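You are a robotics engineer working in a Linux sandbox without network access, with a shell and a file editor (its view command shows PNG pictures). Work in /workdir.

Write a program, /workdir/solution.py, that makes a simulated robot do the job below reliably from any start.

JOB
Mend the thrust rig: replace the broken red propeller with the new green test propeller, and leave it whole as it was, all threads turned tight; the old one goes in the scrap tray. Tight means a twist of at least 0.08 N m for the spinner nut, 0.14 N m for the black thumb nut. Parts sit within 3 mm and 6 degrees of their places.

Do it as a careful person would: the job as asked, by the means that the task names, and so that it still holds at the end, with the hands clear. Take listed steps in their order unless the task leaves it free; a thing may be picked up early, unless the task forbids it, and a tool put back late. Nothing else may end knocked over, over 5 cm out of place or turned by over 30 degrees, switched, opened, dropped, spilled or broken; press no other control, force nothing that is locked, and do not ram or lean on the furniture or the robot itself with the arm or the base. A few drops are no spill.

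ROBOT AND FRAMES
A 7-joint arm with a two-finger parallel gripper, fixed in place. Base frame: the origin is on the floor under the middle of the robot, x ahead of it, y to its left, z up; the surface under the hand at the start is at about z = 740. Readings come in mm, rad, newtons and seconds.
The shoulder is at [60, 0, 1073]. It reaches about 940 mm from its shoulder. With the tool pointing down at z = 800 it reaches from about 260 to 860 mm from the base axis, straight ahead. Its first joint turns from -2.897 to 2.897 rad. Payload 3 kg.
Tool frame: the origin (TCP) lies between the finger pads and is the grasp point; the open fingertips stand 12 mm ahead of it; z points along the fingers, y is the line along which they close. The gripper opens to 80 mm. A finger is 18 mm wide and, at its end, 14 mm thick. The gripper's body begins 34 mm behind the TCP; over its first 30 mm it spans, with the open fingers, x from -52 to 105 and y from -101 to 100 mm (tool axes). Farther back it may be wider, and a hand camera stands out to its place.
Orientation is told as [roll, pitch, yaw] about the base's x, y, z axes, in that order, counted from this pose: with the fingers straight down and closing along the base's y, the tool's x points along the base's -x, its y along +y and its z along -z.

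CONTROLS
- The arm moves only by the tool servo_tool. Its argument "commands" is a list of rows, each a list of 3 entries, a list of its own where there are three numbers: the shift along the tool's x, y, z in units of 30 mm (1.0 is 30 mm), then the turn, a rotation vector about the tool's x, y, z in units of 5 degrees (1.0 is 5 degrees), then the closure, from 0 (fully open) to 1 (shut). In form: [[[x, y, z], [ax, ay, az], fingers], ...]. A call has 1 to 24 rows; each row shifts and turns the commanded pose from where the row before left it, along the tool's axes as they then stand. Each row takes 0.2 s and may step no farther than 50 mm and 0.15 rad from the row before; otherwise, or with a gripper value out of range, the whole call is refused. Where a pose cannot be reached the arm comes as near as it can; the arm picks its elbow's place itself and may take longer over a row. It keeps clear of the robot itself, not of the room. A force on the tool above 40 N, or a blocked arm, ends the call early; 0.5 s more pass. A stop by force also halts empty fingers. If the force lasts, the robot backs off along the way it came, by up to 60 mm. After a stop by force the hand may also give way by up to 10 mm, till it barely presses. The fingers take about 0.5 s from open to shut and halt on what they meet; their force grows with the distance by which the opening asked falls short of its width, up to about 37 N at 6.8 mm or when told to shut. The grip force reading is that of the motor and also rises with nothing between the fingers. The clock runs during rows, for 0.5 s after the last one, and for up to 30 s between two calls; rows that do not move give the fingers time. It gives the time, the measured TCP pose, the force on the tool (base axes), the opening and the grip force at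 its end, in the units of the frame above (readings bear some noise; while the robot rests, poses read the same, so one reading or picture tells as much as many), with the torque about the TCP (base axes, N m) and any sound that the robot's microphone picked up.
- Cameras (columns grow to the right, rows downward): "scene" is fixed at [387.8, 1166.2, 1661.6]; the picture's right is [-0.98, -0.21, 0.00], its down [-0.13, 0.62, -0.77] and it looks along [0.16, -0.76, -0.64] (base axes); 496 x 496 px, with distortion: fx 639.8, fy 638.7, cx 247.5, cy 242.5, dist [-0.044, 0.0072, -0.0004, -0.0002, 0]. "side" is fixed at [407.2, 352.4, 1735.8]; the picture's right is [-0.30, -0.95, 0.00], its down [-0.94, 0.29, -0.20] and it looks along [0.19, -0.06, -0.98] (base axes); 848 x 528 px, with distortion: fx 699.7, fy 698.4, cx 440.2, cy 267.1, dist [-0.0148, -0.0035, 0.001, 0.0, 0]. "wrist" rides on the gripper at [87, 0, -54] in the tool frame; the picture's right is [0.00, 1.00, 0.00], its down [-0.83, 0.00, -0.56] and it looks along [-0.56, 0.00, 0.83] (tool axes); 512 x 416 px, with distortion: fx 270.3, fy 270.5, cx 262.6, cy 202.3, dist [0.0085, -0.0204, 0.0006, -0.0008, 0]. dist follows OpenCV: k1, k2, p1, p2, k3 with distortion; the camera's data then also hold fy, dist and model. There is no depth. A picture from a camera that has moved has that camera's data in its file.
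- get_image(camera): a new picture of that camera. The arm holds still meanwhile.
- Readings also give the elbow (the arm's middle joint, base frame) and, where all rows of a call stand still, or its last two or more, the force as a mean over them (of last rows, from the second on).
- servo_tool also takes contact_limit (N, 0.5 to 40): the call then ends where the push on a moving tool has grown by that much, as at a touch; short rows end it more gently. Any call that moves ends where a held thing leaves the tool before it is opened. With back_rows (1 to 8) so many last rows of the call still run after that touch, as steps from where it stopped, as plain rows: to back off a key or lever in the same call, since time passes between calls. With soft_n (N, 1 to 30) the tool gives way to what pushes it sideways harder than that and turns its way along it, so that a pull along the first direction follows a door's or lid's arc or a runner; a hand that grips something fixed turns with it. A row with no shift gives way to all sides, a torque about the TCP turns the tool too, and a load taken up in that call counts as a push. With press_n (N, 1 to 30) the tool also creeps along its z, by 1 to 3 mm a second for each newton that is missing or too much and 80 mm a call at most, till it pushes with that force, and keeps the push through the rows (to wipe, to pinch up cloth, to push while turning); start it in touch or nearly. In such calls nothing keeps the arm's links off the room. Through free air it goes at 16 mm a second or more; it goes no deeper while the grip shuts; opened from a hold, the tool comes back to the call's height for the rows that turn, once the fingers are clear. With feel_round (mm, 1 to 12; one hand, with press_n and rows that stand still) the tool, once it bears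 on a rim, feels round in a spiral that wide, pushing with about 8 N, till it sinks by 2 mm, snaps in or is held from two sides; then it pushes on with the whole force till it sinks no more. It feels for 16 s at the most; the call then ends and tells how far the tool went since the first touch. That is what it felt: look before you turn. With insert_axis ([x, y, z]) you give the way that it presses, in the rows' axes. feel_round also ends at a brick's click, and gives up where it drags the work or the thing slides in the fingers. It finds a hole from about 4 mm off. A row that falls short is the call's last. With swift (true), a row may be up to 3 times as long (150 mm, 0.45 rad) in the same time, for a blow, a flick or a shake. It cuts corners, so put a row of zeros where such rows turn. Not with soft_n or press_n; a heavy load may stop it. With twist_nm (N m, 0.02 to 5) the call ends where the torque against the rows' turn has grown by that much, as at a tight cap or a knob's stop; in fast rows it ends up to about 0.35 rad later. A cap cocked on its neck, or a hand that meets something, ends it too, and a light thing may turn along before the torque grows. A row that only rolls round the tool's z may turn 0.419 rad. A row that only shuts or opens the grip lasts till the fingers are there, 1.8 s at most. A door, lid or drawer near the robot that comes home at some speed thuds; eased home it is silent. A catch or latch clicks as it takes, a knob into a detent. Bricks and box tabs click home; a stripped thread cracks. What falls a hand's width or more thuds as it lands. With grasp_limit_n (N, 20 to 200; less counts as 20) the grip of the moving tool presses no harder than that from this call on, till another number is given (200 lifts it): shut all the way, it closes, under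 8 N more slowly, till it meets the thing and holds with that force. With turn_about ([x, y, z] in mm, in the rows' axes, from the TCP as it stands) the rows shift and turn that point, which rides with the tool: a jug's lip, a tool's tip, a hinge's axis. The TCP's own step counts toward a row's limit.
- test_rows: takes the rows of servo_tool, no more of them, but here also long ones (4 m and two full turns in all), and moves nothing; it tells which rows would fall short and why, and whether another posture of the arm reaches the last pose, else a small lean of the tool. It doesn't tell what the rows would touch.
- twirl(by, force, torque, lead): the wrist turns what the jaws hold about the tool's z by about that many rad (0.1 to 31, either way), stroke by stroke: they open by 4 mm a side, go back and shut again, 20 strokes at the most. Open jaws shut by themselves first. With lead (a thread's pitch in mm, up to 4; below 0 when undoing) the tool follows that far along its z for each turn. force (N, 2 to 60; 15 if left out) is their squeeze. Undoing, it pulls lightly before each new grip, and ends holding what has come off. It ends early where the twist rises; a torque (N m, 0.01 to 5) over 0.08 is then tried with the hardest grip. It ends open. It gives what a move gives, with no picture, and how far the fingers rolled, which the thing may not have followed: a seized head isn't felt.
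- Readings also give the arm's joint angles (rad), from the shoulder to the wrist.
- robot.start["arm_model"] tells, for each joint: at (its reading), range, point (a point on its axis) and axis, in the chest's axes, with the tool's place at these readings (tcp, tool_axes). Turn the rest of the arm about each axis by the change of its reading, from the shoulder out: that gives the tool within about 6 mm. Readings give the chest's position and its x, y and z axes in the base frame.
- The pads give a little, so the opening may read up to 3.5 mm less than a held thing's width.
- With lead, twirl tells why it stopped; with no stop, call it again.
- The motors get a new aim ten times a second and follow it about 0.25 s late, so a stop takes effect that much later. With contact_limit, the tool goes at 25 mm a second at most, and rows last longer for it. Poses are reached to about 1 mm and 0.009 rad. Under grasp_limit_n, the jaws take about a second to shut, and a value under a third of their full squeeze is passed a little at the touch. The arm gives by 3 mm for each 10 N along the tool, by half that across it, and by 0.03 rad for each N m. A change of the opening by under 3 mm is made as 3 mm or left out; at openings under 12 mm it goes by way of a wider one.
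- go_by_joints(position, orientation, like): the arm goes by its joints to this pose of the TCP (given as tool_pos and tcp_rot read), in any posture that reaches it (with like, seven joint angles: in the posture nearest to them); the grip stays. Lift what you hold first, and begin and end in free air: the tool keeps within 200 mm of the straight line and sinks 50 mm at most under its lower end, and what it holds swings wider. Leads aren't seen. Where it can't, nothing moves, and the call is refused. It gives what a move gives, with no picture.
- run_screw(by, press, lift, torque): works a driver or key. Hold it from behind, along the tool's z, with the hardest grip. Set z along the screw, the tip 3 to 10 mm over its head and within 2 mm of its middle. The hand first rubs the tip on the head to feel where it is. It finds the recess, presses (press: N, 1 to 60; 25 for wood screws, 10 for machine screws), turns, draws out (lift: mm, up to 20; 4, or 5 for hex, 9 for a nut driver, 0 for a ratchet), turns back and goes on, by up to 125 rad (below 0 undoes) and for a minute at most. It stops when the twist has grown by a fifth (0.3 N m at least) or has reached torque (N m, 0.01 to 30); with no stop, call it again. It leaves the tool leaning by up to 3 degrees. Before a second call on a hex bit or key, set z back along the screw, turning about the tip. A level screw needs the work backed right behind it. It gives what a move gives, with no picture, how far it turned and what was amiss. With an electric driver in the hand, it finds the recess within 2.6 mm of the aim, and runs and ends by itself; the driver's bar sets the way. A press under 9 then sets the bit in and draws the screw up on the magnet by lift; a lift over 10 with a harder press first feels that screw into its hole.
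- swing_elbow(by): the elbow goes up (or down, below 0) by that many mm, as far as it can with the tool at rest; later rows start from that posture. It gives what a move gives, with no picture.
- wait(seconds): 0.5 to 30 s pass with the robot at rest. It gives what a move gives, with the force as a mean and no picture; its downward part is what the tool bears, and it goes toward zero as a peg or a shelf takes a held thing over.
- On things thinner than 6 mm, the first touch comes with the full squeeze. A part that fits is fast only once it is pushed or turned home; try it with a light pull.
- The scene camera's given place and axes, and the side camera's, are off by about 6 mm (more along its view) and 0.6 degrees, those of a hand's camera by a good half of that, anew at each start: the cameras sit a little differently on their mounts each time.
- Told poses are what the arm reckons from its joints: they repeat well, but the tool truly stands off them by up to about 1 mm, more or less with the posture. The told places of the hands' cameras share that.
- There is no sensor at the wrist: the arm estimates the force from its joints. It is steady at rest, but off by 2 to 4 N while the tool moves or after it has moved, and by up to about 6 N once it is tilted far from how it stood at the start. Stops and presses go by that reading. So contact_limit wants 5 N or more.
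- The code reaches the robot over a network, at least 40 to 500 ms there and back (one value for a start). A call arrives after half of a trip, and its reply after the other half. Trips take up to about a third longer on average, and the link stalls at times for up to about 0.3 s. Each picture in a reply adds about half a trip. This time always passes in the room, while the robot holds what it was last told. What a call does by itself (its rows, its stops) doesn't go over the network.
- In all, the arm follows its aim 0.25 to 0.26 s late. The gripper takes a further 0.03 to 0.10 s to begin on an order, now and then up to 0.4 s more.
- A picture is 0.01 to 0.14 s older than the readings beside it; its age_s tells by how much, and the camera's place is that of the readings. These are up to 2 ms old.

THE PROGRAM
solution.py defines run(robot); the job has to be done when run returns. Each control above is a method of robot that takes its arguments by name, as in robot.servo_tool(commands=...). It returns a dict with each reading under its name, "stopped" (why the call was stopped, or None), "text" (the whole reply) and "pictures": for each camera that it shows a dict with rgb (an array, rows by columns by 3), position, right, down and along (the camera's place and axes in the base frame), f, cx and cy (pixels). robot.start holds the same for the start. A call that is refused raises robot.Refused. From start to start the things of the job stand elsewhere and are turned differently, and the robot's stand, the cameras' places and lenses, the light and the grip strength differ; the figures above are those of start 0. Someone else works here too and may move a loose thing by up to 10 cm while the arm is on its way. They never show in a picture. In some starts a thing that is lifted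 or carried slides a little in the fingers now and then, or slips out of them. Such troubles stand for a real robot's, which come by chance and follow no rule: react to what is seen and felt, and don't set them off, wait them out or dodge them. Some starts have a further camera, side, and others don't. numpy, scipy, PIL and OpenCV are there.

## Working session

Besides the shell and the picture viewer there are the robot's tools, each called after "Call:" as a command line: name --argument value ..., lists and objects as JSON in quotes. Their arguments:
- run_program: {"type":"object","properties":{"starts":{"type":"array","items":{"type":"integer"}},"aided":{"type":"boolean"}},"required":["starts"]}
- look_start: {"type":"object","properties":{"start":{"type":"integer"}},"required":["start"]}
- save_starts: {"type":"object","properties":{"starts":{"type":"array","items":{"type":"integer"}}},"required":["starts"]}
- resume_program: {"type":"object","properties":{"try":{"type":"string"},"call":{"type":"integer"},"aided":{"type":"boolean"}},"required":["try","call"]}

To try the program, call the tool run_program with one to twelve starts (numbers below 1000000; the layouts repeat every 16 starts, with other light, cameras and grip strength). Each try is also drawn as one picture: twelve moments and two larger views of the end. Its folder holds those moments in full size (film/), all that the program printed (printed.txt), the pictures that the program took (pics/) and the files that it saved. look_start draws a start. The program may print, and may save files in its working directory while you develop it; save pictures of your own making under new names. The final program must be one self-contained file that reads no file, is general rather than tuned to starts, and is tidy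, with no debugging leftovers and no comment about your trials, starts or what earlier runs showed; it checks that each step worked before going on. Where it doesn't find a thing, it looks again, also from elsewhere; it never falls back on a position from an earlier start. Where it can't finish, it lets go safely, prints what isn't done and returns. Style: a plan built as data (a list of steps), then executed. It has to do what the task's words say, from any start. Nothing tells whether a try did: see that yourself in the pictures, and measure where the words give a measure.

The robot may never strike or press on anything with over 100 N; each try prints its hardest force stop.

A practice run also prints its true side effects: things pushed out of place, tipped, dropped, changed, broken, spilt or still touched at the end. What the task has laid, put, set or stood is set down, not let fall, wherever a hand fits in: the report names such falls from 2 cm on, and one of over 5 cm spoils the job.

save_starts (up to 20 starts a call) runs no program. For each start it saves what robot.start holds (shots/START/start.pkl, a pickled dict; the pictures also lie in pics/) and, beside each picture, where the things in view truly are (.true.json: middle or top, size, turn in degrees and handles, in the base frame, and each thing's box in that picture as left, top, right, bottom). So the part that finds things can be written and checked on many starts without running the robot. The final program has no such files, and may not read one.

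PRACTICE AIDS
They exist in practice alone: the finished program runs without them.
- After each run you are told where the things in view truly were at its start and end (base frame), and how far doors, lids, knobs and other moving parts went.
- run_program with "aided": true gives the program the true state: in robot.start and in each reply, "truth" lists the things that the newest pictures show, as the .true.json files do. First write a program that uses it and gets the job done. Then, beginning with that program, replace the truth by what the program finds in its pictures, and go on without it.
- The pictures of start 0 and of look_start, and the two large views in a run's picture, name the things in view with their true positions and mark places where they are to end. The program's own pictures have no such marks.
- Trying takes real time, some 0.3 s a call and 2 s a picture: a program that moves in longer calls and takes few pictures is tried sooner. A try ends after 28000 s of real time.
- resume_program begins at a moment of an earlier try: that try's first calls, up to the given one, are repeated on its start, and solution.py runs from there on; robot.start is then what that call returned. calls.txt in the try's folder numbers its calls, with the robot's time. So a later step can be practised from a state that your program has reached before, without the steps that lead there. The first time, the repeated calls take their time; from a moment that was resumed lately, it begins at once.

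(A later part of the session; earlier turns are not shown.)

View /workdir/view/a.png

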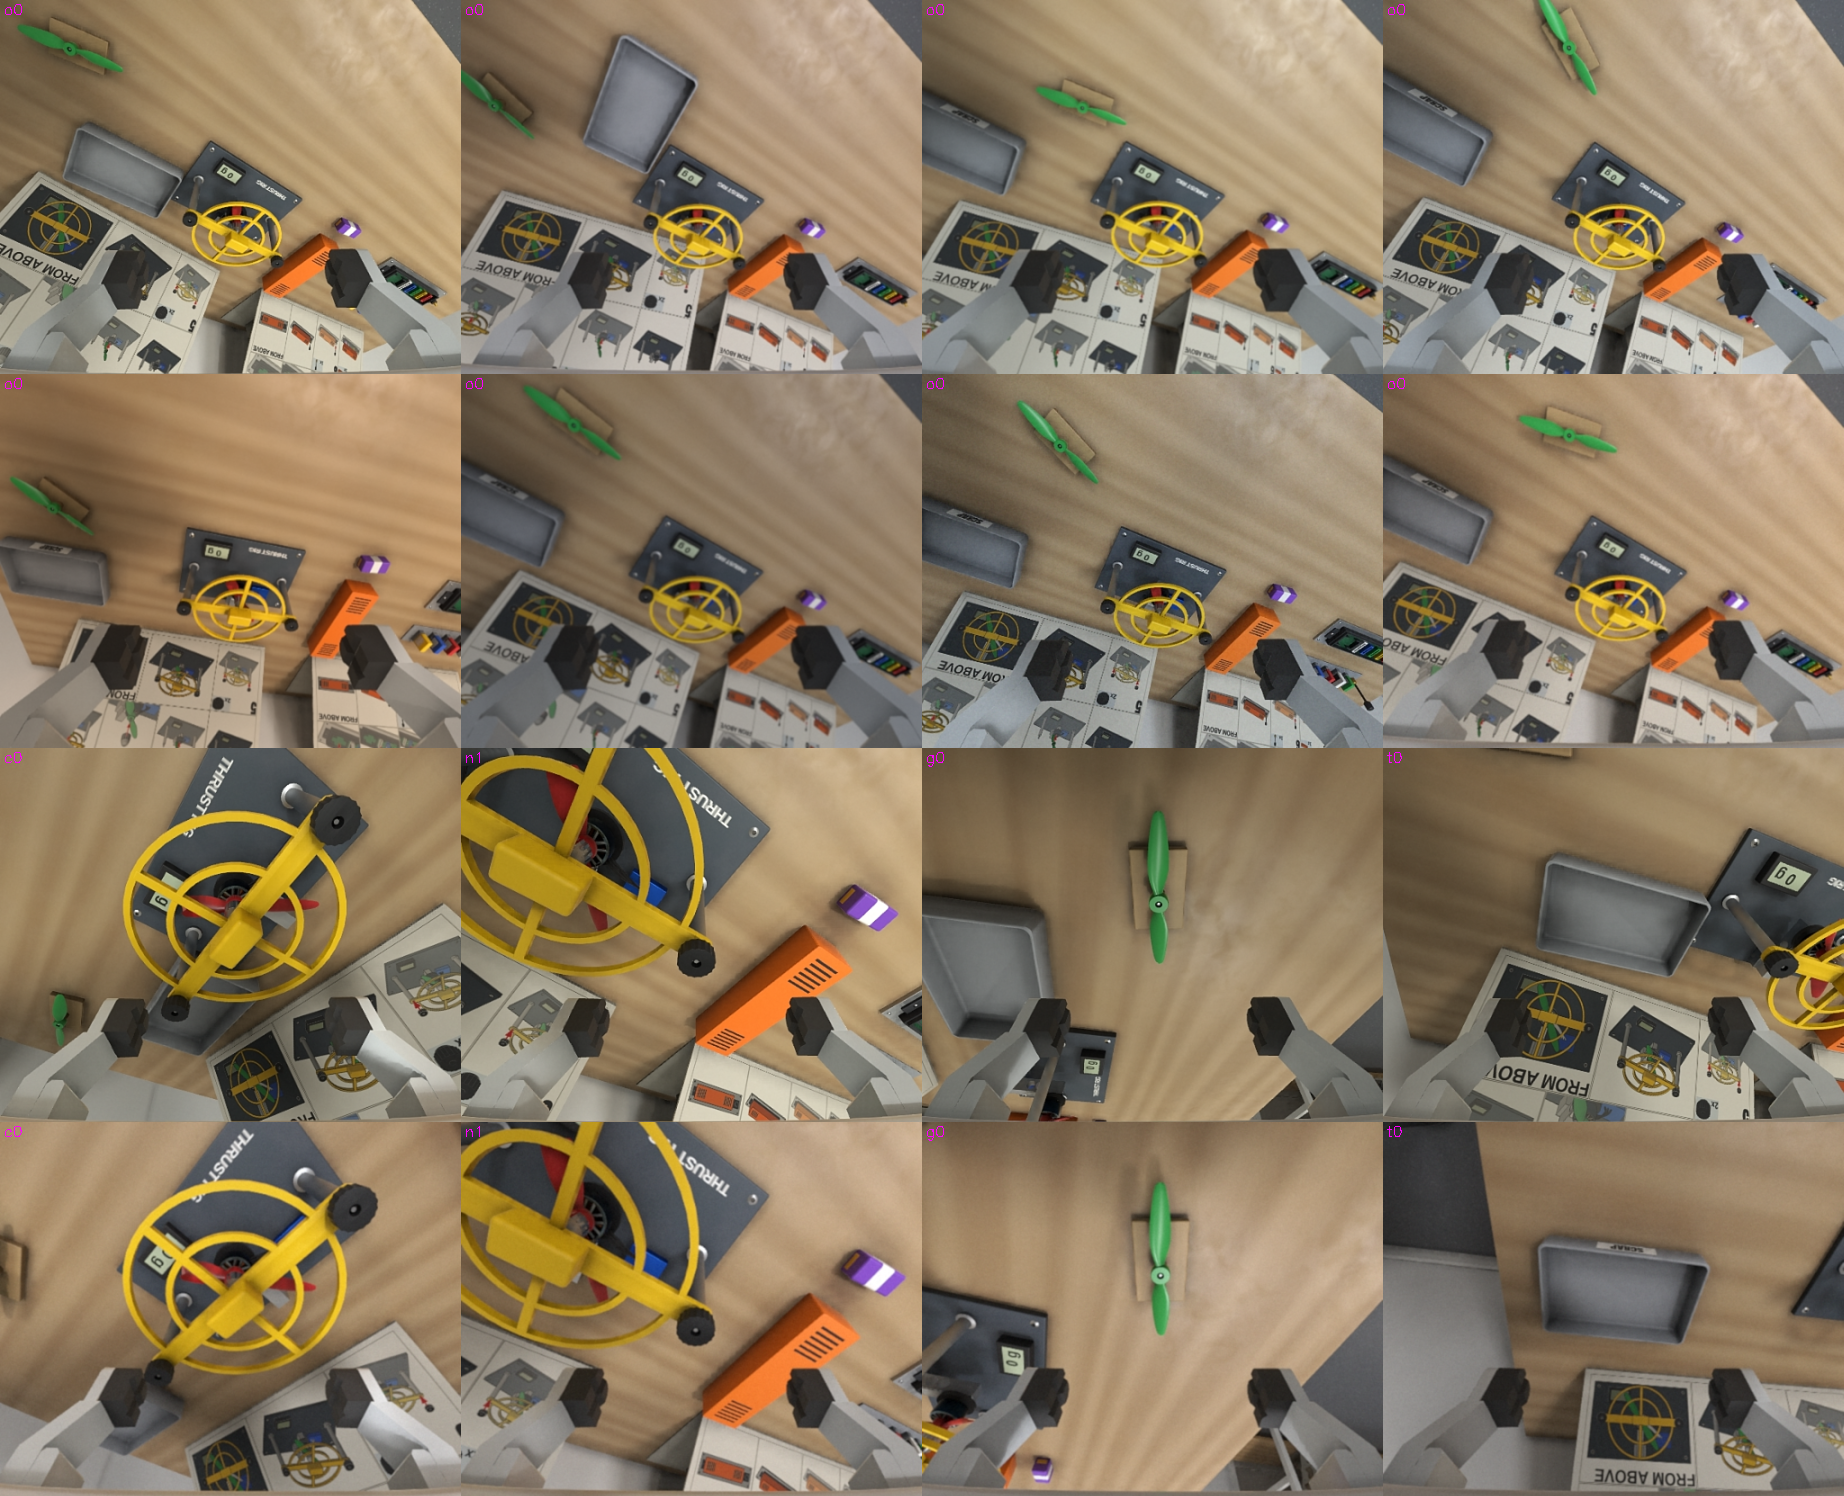

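```bash
cd /workdir; ls; cat dev/base.py; cat dev/ops.py
```

```text
dev
pics
runs
shots
solution.py
start0
view
import numpy as np, cv2, time, pickle
from scipy.spatial.transform import Rotation as Rot
np.set_printoptions(precision=2,suppress=True,linewidth=200)
R0=np.diag([-1.,1.,-1.]); UP=np.array([0,0,1.])
LOG=open('log.txt','w',buffering=1)
def log(*a): print(*a,file=LOG)
def Rz(a): return Rot.from_euler('z',a).as_matrix()
def rv(v): return Rot.from_rotvec(v).as_matrix()
def down(yaw): return Rz(yaw)@R0
def lean(c,deg):
    rad=np.arctan2(c[1],c[0]-60)
    return rv(np.array([np.sin(rad),-np.cos(rad),0])*np.radians(deg))
class Arm:
    def __init__(s,robot):
        s.r=robot; s.last=robot.start; s.cl=float(np.clip(1-robot.start['opening']/80,0,1)); s.sync()
        if robot.start['gripper_force']>3: s.cl=1.0
    def sync(s): s.cp=s.p; s.cR=s.R
    @property
    def p(s): return np.array(s.last['tool_pos'],float)
    @property
    def R(s): return Rot.from_euler('xyz',s.last['tcp_rot']).as_matrix()@R0
    @property
    def j7(s): return s.last['joint angles'][6]
    def call(s,name,quiet=False,tag='',**k):
        r=getattr(s.r,name)(**k)
        if 'tool_pos' in r: s.last=r
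        if not quiet:
            extra=[l for l in r['text'].split('\n') if not l.startswith(('chest','elbow','joint','t:','tool_pos','tcp_rot','force:','mean force','torque:','opening','gripper_force'))]
            log('%6.1f %s %s'%(r['t'],tag or name,{a:b for a,b in k.items() if a!='commands'} or ''),'p',s.p,'rot',np.round(np.degrees(r['tcp_rot']),1),'F',np.array(r.get('mean force',r['force'])),'T',np.array(r['torque']),'op',r['opening'],'g',r['gripper_force'],'j7',s.j7,' | '.join(extra))
        return r
    def row(s,p,R):
        d=np.asarray(p,float)-s.cp; w=Rot.from_matrix(s.cR.T@R).as_rotvec()
        out=[(s.cR.T@d/30).tolist(),(w/np.radians(5)).tolist(),float(s.cl)]
        s.cp=np.array(p,float); s.cR=R
        return out
    def rows(s,p,R=None,step=45,astep=0.14):
        R=s.cR if R is None else R
        p0,Ra=s.cp,s.cR
        d=np.asarray(p,float)-p0; w=Rot.from_matrix(Ra.T@R).as_rotvec()
        n=int(max(1,np.ceil(np.linalg.norm(d)/step),np.ceil(np.linalg.norm(w)/astep)))
        return [s.row(p0+d*(i+1)/n,Ra@rv(w*(i+1)/n)) for i in range(n)]
    def roll(s,ang,step=0.41,dz=0):
        n=int(np.ceil(abs(ang)/step)); p0,Ra=s.cp,s.cR
        return [s.row(p0+Ra[:,2]*dz*(i+1)/n,Ra@Rz(ang*(i+1)/n)) for i in range(n)]
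    def still(s,n=1): return [[[0,0,0],[0,0,0],float(s.cl)]]*n
    def jaw(s,w): s.cl=float(np.clip(1-w/80,0,1)); return s.still(1)
    def send(s,rows,tag='',**k):
        while rows:
            r=s.call('servo_tool',tag=tag,commands=rows[:24],**k); rows=rows[24:]
            if r['stopped'] or 'press_n' in k or 'soft_n' in k: s.sync()
            if r['stopped']: break
        return r
    def move(s,p,R=None,step=45,astep=0.14,hold=0,**k):
        return s.send(s.rows(p,R,step,astep)+s.still(hold),**k)
    def fine(s,p,R=None,n=4,tol=0.4):
        p=np.array(p,float); R=s.cR if R is None else R
        s.move(p,R,hold=1)
        for i in range(n):
            w=Rot.from_matrix(R@s.R.T).as_rotvec()
            if np.linalg.norm(s.p-p)<tol and np.linalg.norm(w)<0.01: break
            s.move(s.cp+(p-s.p)*0.8,rv(w*(np.linalg.norm(w)>0.008))@s.cR,hold=1,tag='fine')
    def grip(s,w,**k): return s.send(s.jaw(w),tag='grip',**k)
    def snap(s,name,cam='wrist'):
        r=s.call('get_image',quiet=True,camera=cam)
        pic=r['pictures'][cam]
        pickle.dump(dict(pic=pic,p=s.p,R=s.R,opening=s.last['opening'],truth=r.get('truth')),open(name+'.pkl','wb'))
        cv2.imwrite(name+'.png',pic['rgb'][:,:,::-1])
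        return pic
def things(robot,name):
    return [t for t in robot.start['truth'] if name in t['name']]
def tr(a,name,tag,near=None,cam='wrist'):
    a.snap(tag,cam)
    T=a.last.get('truth') or []
    L=[t for t in T if name in t['name']]
    if near is not None: L=[t for t in L if np.linalg.norm(np.array(t['centre'][:2])-near[:2])<40]
    log('   TRUTH',tag,[(t['name'],t.get('centre'),t['yaw'],t.get('tilt'),t.get('foot_top_z')) for t in L])
    return L
def need_lean(c):
    r=np.hypot(c[0]-60,c[1]); return max(0,(r-797)/4.2)
def at(a,p,R=None,tol=0.45,n=4):
    a.sync() if np.linalg.norm(a.cp-a.p)>1.0 else None
    a.fine(p,R,tol=tol,n=n)
def unscrew(a,base,width,name,sure=4,pitch=0.8,hold=13.5):
    L=lean(base,need_lean(base)); ax=L@UP; R=L@down(0)
    mid=np.array(base)+UP*6
    a.move(mid+UP*70,R)
    a.send(a.jaw(width+9)+a.roll(1.85-a.j7))
    R=a.cR
    a.move(mid+ax*25)
    for i in range(16):
        p=mid+ax*(hold-6)+UP*(0.67*i)
        at(a,p,R,tol=0.7,n=2)
        a.grip(0,grasp_limit_n=20)
        a.send(a.roll(-5.3,dz=-0.67),tag='undo')
        if i>=sure:
            z=a.cp.copy(); z0=a.p[2]
            a.send(a.rows(z+UP*3,step=1)+a.still(2),tag='pull')
            if a.p[2]-z0>1.8: break
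            a.send(a.rows(z))
        a.send(a.jaw(width+9)+a.roll(5.3),tag='back')
        a.sync()
    tr(a,name,name[:4]+'_off%d'%base[1],base)
    a.move(a.cp+UP*20,step=10)
    tr(a,name,name[:4]+'_up%d'%base[1],base)
def put(a,xy,z,R,width,name,tag):
    a.move(np.r_[a.cp[:2],905])
    a.move(np.r_[xy,905],R)
    a.move(np.r_[xy,z+8],R)
    tr(a,name,tag+'_held',np.array(xy))
    a.move(np.r_[xy,z-6],R,step=1,contact_limit=5,tag='touch')
    a.grip(width+12)
    a.move(a.cp+UP*30)
    tr(a,name,tag+'_put',np.array(xy))
    a.move(np.r_[xy,905])
def pick(a,p,R,width,name,tag,force=20):
    p=np.array(p,float)
    a.move(np.r_[a.cp[:2],905]); a.jaw(width+14)
    a.move(np.r_[p[:2],905],R)
    a.move(p+UP*35,R); a.snap(tag+'_above')
    at(a,p,R); a.grip(0,grasp_limit_n=force)
    a.move(a.cp+UP*16,step=3); tr(a,name,tag+'_lift',p)
    a.move(np.r_[a.cp[:2],905])
```

```bash
cd /workdir; ls runs runs/011_start16 shots/0 shots/0/pics; cat shots/0/pics/000_scene.true.json; cat dev/e10.py
```

```text
runs:
002_start0
003_start0
004_start2
005_start0
005_start2
006_start0
007_start0
008_start0
009_start0
010_start0
010_start2
010_start3
011_start16
011_start17
011_start18
011_start19
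011_start24
011_start25
011_start26
011_start29

runs/011_start16:
c0.pkl
c0.png
c1.pkl
c1.png
c2.pkl
c2.png
c3.pkl
c3.png
calls.txt
film
film.png
g0.pkl
g0.png
g1.pkl
g1.png
log.txt
n0.pkl
n0.png
n1.pkl
n1.png
o0.pkl
o0.png
o1.pkl
o1.png
pics
printed.txt
solution.py
t0.pkl
t0.png

shots/0:
pics
start.pkl

shots/0/pics:
000_scene.json
000_scene.png
000_scene.true.json
000_side.json
000_side.png
000_side.true.json
000_wrist.json
000_wrist.png
000_wrist.true.json
{"time_s": 0.0, "things": [{"name": "green test propeller", "centre": [540.0, 96.0, 762.0], "size": [127.0, 15.0, 9.0], "yaw": -78.0, "tilt": 0, "foot_top_z": [758.0, 767.0], "box": [272, 233, 279, 270]}, {"name": "propeller guard", "centre": [625.0, 412.0, 850.0], "size": [182.0, 137.0, 22.0], "yaw": -90.0, "tilt": 0, "foot_top_z": [839.0, 861.0], "box": [158, 291, 238, 362]}, {"name": "spinner nut", "centre": [625.0, 412.0, 826.0], "size": [16.0, 16.0, 21.0], "yaw": -90.0, "tilt": 0, "foot_top_z": [816.0, 837.0], "box": [199, 326, 204, 336]}, {"name": "black thumb nut", "centre": [625.0, 330.0, 850.0], "size": [21.0, 20.0, 12.0], "yaw": -90.0, "tilt": 0, "foot_top_z": [844.0, 856.0], "box": [204, 281, 216, 293]}, {"name": "black thumb nut", "centre": [625.0, 494.0, 850.0], "size": [21.0, 20.0, 12.0], "yaw": -90.0, "tilt": 0, "foot_top_z": [844.0, 856.0], "box": [179, 347, 192, 360]}, {"name": "broken red propeller", "centre": [634.0, 418.0, 811.0], "size": [104.0, 15.0, 9.0], "yaw": -145.0, "tilt": 0, "foot_top_z": [806.0, 815.0], "box": [166, 326, 222, 346]}, {"name": "scrap tray", "top": [686.0, 221.0, 744.0], "size": [158.0, 98.0], "yaw": 92.0}, {"name": "propeller peg", "centre": [540.0, 96.0, 753.0], "size": [72.0, 44.0, 26.0], "yaw": -78.0, "tilt": 0, "foot_top_z": [740.0, 766.0], "box": [265, 246, 286, 269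]}]}def run(robot):
    a=Arm(robot)
    g=things(robot,'guard')[0]; c=np.array(g['centre']); c[2]=0
    rad=np.arctan2(c[1],c[0]-60); er=np.array([np.cos(rad),np.sin(rad),0]); et=np.cross(UP,er)
    def view(name,p,R):
        a.move(p,R,hold=1); a.snap(name)
    view('o0',c-er*200+UP*1050,down(rad))
    view('o1',c-er*230-et*200+UP*1050,down(rad-0.3))
    a.move(c-er*20+UP*925,down(rad))
    a.move(c+UP*915); a.send(a.roll(1.4-a.j7))
    for i in range(4):
        if i: a.send(a.roll(-np.pi/2)+a.still(1))
        a.snap('c%d'%i)
    a.send(a.roll(0.0-a.j7))
    for i,t in enumerate(things(robot,'thumb')):
        n=np.array(t['centre']); L=lean(n,max(0,(np.hypot(n[0]-60,n[1])-803)/3.7))
        view('n%d'%i,n+UP*45,L@down(rad))
    t=things(robot,'green')[0]; p=np.array(t['centre']); y=np.radians(t['yaw']+90)
    a.move(p*[1,1,0]+UP*930,down(y+np.pi/2)); 
    view('g0',p+UP*110,down(y+np.pi/2))
    view('g1',p+UP*40,down(y+np.pi/2))
    t=things(robot,'tray')[0]; q=np.array(t.get('top',t.get('centre')))
    a.move(p*[1,1,0]+UP*930)
    r2=np.arctan2(q[1],q[0]-60)
    view('t0',q*[1,1,0]+UP*930-60*np.array([np.cos(r2),np.sin(r2),0]),down(r2))
    a.move(c+UP*930,down(rad)); a.grip(0); a.move(c+UP*881); a.move(c+UP*866,step=1,contact_limit=5,tag='touch'); a.move(c+UP*900)
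```

View /workdir/start0/pics/000_scene.png

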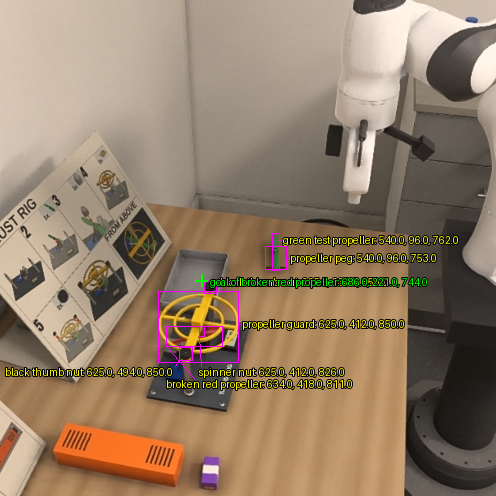

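```bash
cd /workdir; cat dev/mont.py; python dev/mont.py view/a.png 2 2 runs/011_start16/c0.png runs/011_start16/c1.png runs/011_start16/n0.png runs/011_start16/o0.png
```

```text
import sys,cv2,numpy as np
# usage: mont.py out cols scale files...
out,cols,sc=sys.argv[1],int(sys.argv[2]),float(sys.argv[3])
ims=[]
for f in sys.argv[4:]:
    crop=None
    if '@' in f: f,crop=f.split('@'); crop=list(map(int,crop.split(',')))
    im=cv2.imread(f)
    if crop: im=im[crop[1]:crop[3],crop[0]:crop[2]]
    im=cv2.resize(im,None,fx=sc,fy=sc,interpolation=cv2.INTER_CUBIC if sc>1 else cv2.INTER_AREA)
    cv2.putText(im,f.split('/')[-1][:-4],(3,14),0,0.5,(255,0,255),1)
    ims.append(im)
h=max(i.shape[0] for i in ims);w=max(i.shape[1] for i in ims)
ims=[cv2.copyMakeBorder(i,0,h-i.shape[0],0,w-i.shape[1],0) for i in ims]
while len(ims)%cols: ims.append(np.zeros_like(ims[0]))
cv2.imwrite(out,np.vstack([np.hstack(ims[i:i+cols]) for i in range(0,len(ims),cols)]))
```

View /workdir/view/a.png

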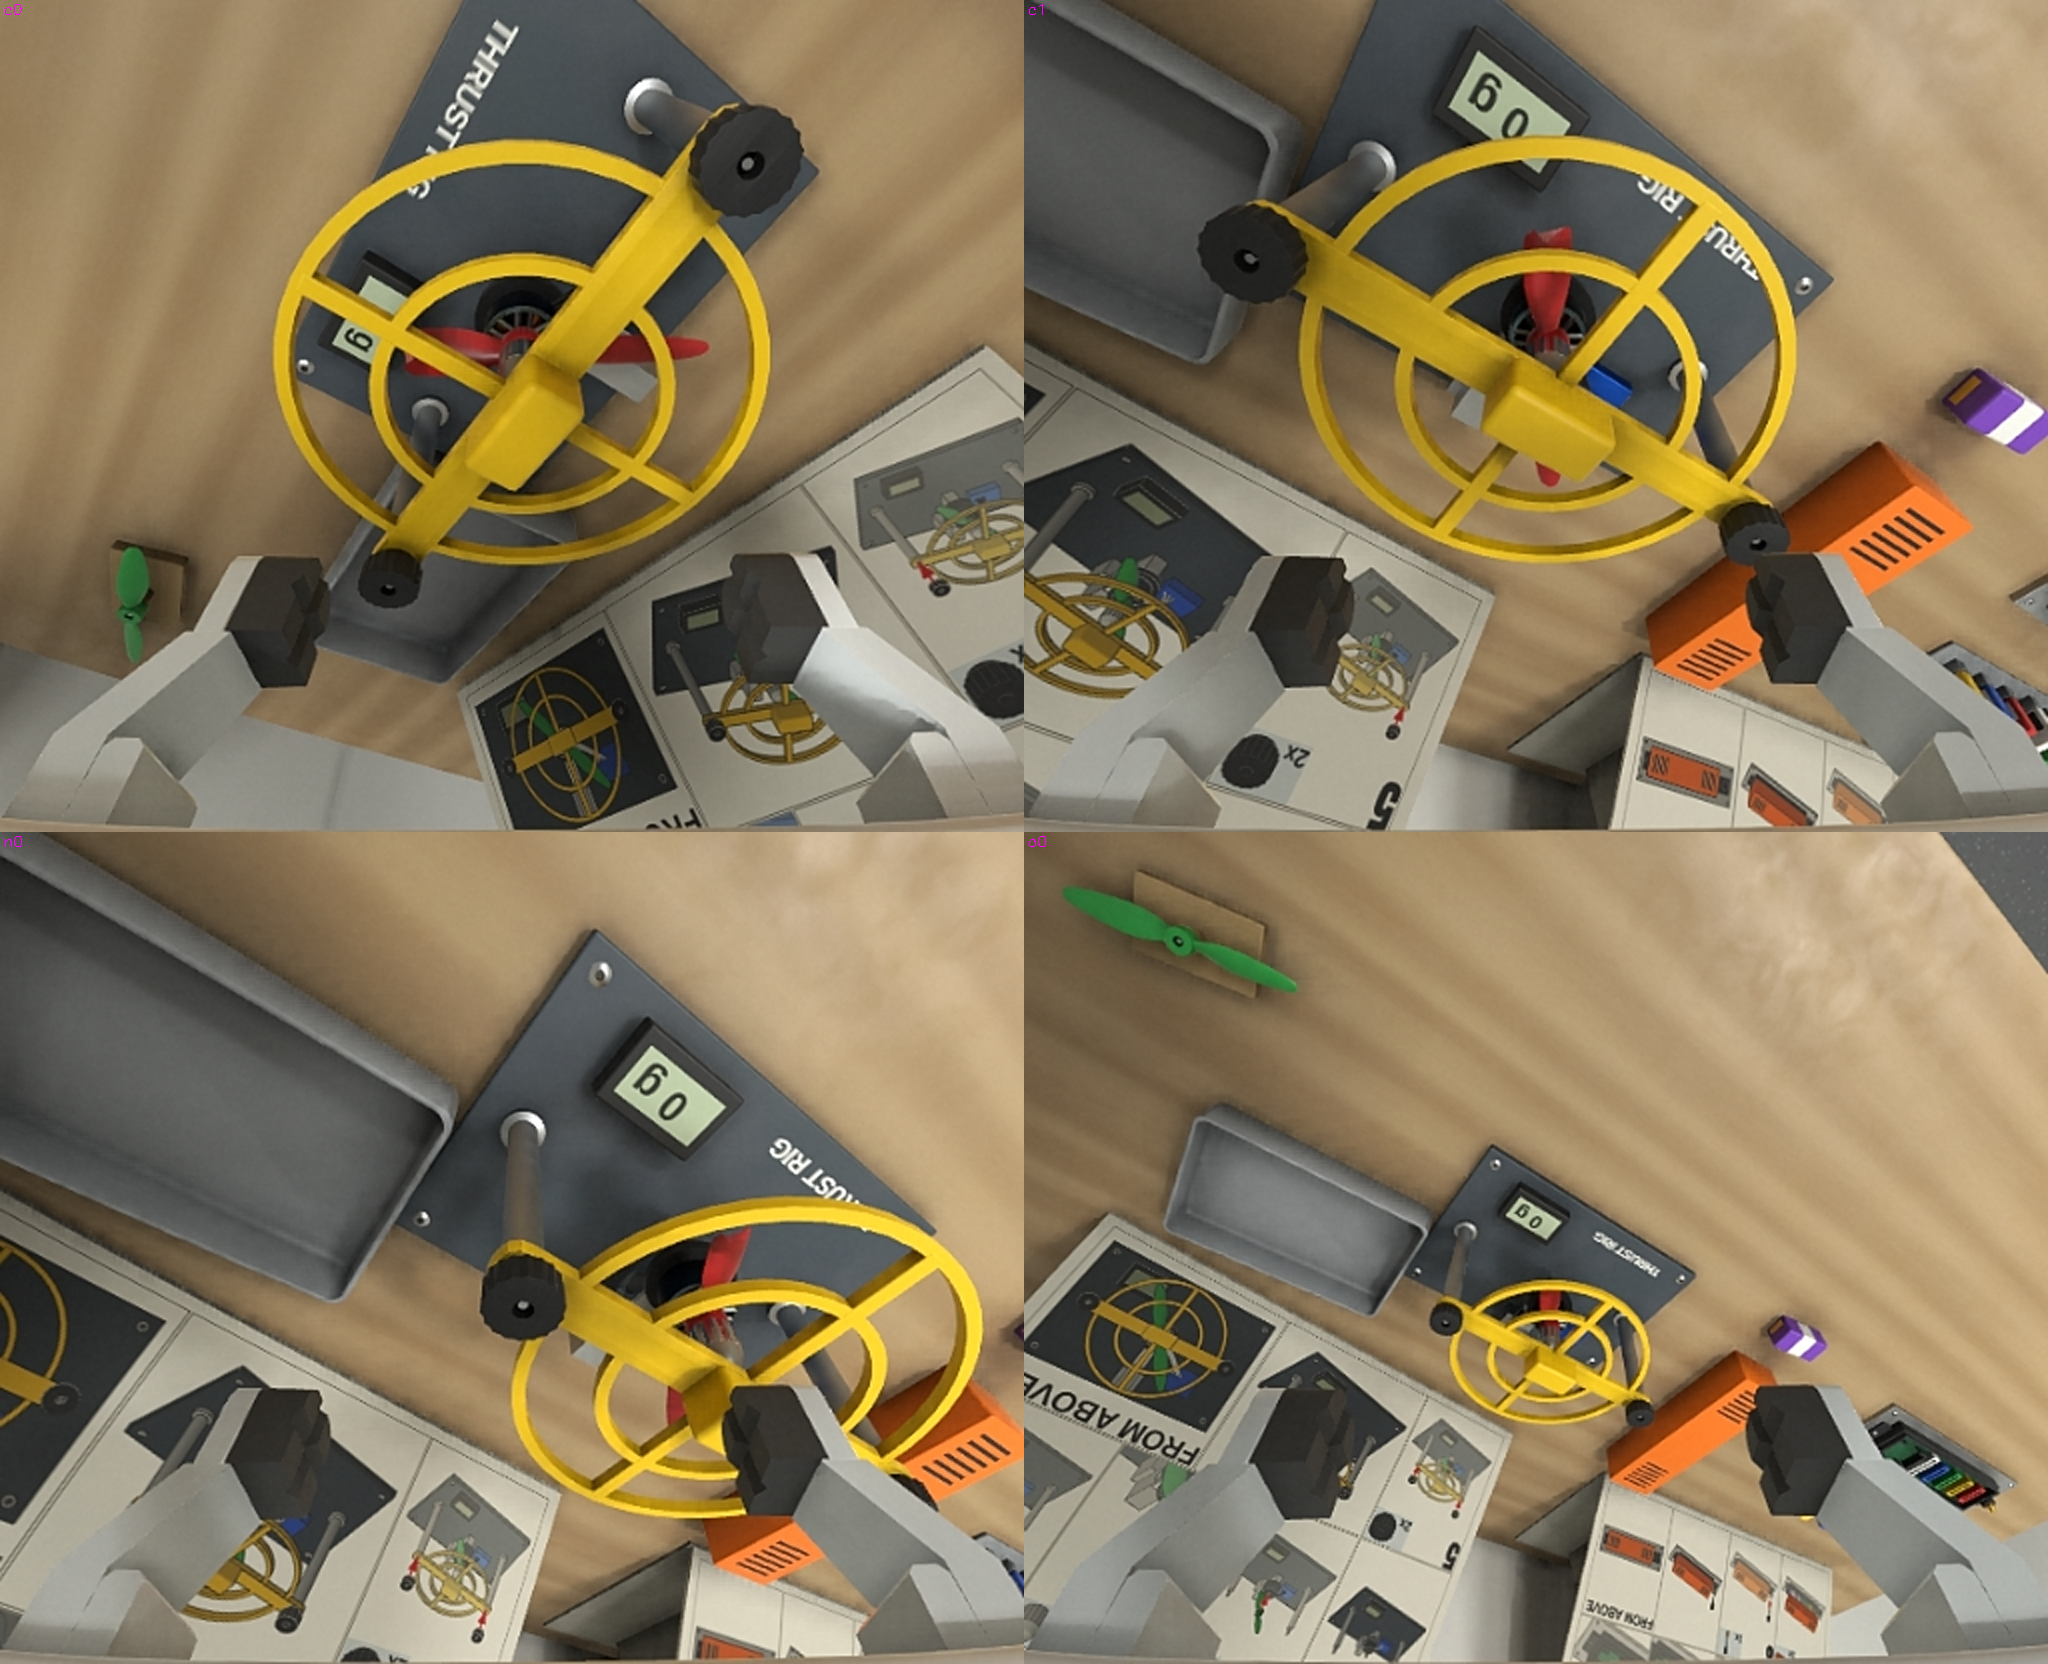

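```bash
cd /workdir; python -c "
import pickle,numpy as np
d=pickle.load(open('runs/011_start16/c0.pkl','rb'))
for k,v in d['pic'].items():
    if k!='rgb': print(k,v)
print(d['p'],d['R'],d['truth'])
d=pickle.load(open('shots/3/start.pkl','rb'))
print(d.keys()); print({c:[k for k in p] for c,p in d['pictures'].items()})
print(d['arm_model'])
"; python dev/mont.py view/a.png 2 4 runs/011_start16/c0.png@250,30,450,200 runs/011_start16/c1.png@60,60,260,230 runs/011_start26/c0.png@250,30,450,200 runs/011_start16/n0.png@160,160,360,330
```

```text
position [575.9 483.1 969.3]
right [0.8214 0.5704 0.0048]
down [ 0.4703 -0.6819  0.5602]
along [ 0.3228 -0.4579 -0.8284]
f 270.3
cx 262.6
cy 202.3
fy 270.5
dist [ 0.0085 -0.0204  0.0006 -0.0008  0.    ]
model radial
age_s 0.024
[625.3 412.2 915.6] [[-0.56777164  0.8231824   0.00246955]
 [ 0.82318611  0.56776909  0.00170331]
 [ 0.          0.003      -0.9999955 ]] [{'name': 'green test propeller', 'centre': [540.0, 96.0, 762.0], 'size': [127.0, 15.0, 9.0], 'yaw': -78.0, 'tilt': 0, 'foot_top_z': [758.0, 767.0]}, {'name': 'propeller guard', 'centre': [625.0, 412.0, 850.0], 'size': [182.0, 137.0, 22.0], 'yaw': -90.0, 'tilt': 0, 'foot_top_z': [839.0, 861.0]}, {'name': 'spinner nut', 'centre': [625.0, 412.0, 826.0], 'size': [16.0, 16.0, 21.0], 'yaw': -90.0, 'tilt': 0, 'foot_top_z': [816.0, 837.0]}, {'name': 'black thumb nut', 'centre': [625.0, 330.0, 850.0], 'size': [21.0, 20.0, 12.0], 'yaw': -90.0, 'tilt': 0, 'foot_top_z': [844.0, 856.0]}, {'name': 'black thumb nut', 'centre': [625.0, 494.0, 850.0], 'size': [21.0, 20.0, 12.0], 'yaw': -90.0, 'tilt': 0, 'foot_top_z': [844.0, 856.0]}, {'name': 'broken red propeller', 'centre': [634.0, 418.0, 811.0], 'size': [104.0, 15.0, 9.0], 'yaw': -145.0, 'tilt': 0, 'foot_top_z': [806.0, 815.0]}, {'name':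 'scrap tray', 'top': [686.0, 221.0, 744.0], 'size': [158.0, 98.0], 'yaw': 92.0}, {'name': 'scrap tray', 'centre': [686.0, 221.0, 755.0], 'size': [170.0, 110.0, 30.0], 'yaw': 92.0, 'tilt': 0, 'foot_top_z': [740.0, 770.0]}, {'name': 'timer cover', 'centre': [698.0, 642.0, 758.0], 'size': [198.0, 54.0, 37.0], 'yaw': 0.0, 'tilt': 0, 'foot_top_z': [740.0, 777.0]}, {'name': 'timer battery', 'centre': [550.0, 640.0, 751.0], 'size': [46.0, 24.0, 22.0], 'yaw': -82.0, 'tilt': 0, 'foot_top_z': [740.0, 762.0]}, {'name': 'thrust rig leaflet', 'centre': [899.0, 291.0, 873.0], 'size': [420.0, 193.0, 265.0], 'yaw': -97.0, 'tilt': 0, 'foot_top_z': [740.0, 1005.0]}, {'name': 'propeller peg', 'centre': [540.0, 96.0, 753.0], 'size': [72.0, 44.0, 26.0], 'yaw': -78.0, 'tilt': 0, 'foot_top_z': [740.0, 766.0]}]
dict_keys(['stopped', 'text', 't', 'tool_pos', 'tcp_rot', 'force', 'torque', 'opening', 'gripper_force', 'joint angles', 'elbow', 'chest position', 'chest axes', 'pictures', 'arm_model'])
{'scene': ['position', 'right', 'down', 'along', 'f', 'cx', 'cy', 'fy', 'dist', 'model', 'age_s', 'rgb'], 'wrist': ['position', 'right', 'down', 'along', 'f', 'cx', 'cy', 'fy', 'dist', 'model', 'age_s', 'rgb'], 'side': ['position', 'right', 'down', 'along', 'f', 'cx', 'cy', 'fy', 'dist', 'model', 'age_s', 'rgb']}
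{'at': [1.01089, -0.05969, 0.00157, 2.15059, -0.00017, 1.05086, 1.01264], 'range': [[-2.86234, 2.86234], [-1.72788, 1.72788], [-2.86234, 2.86234], [0.10472, 3.03687], [-2.86234, 2.86234], [-0.57596, 3.12414], [-3.64774, 2.07694]], 'point': [[60.0, 0.0, 0.0], [60.0, 0.0, 0.0], [50.0, -16.0, 315.4], [93.6, 53.9, 320.4], [291.9, 371.3, 201.1], [291.9, 371.3, 201.1], [338.5, 445.9, 94.1]], 'axis': [[0.0, 0.0, 1.0], [-0.8473, 0.5311, 0.0], [-0.0317, -0.0506, 0.9982], [-0.8481, 0.5298, -0.0001], [0.4598, 0.736, -0.4969], [-0.8482, 0.5297, -0.0003], [0.0001, -0.0003, -1.0]], 'slides': [False, False, False, False, False, False, False], 'tcp': [338.5, 445.8, -5.9], 'tool_axes': [[-1.0, 0.0001, -0.0001], [0.0001, 1.0, -0.0003], [0.0001, -0.0003, -1.0]]}
```

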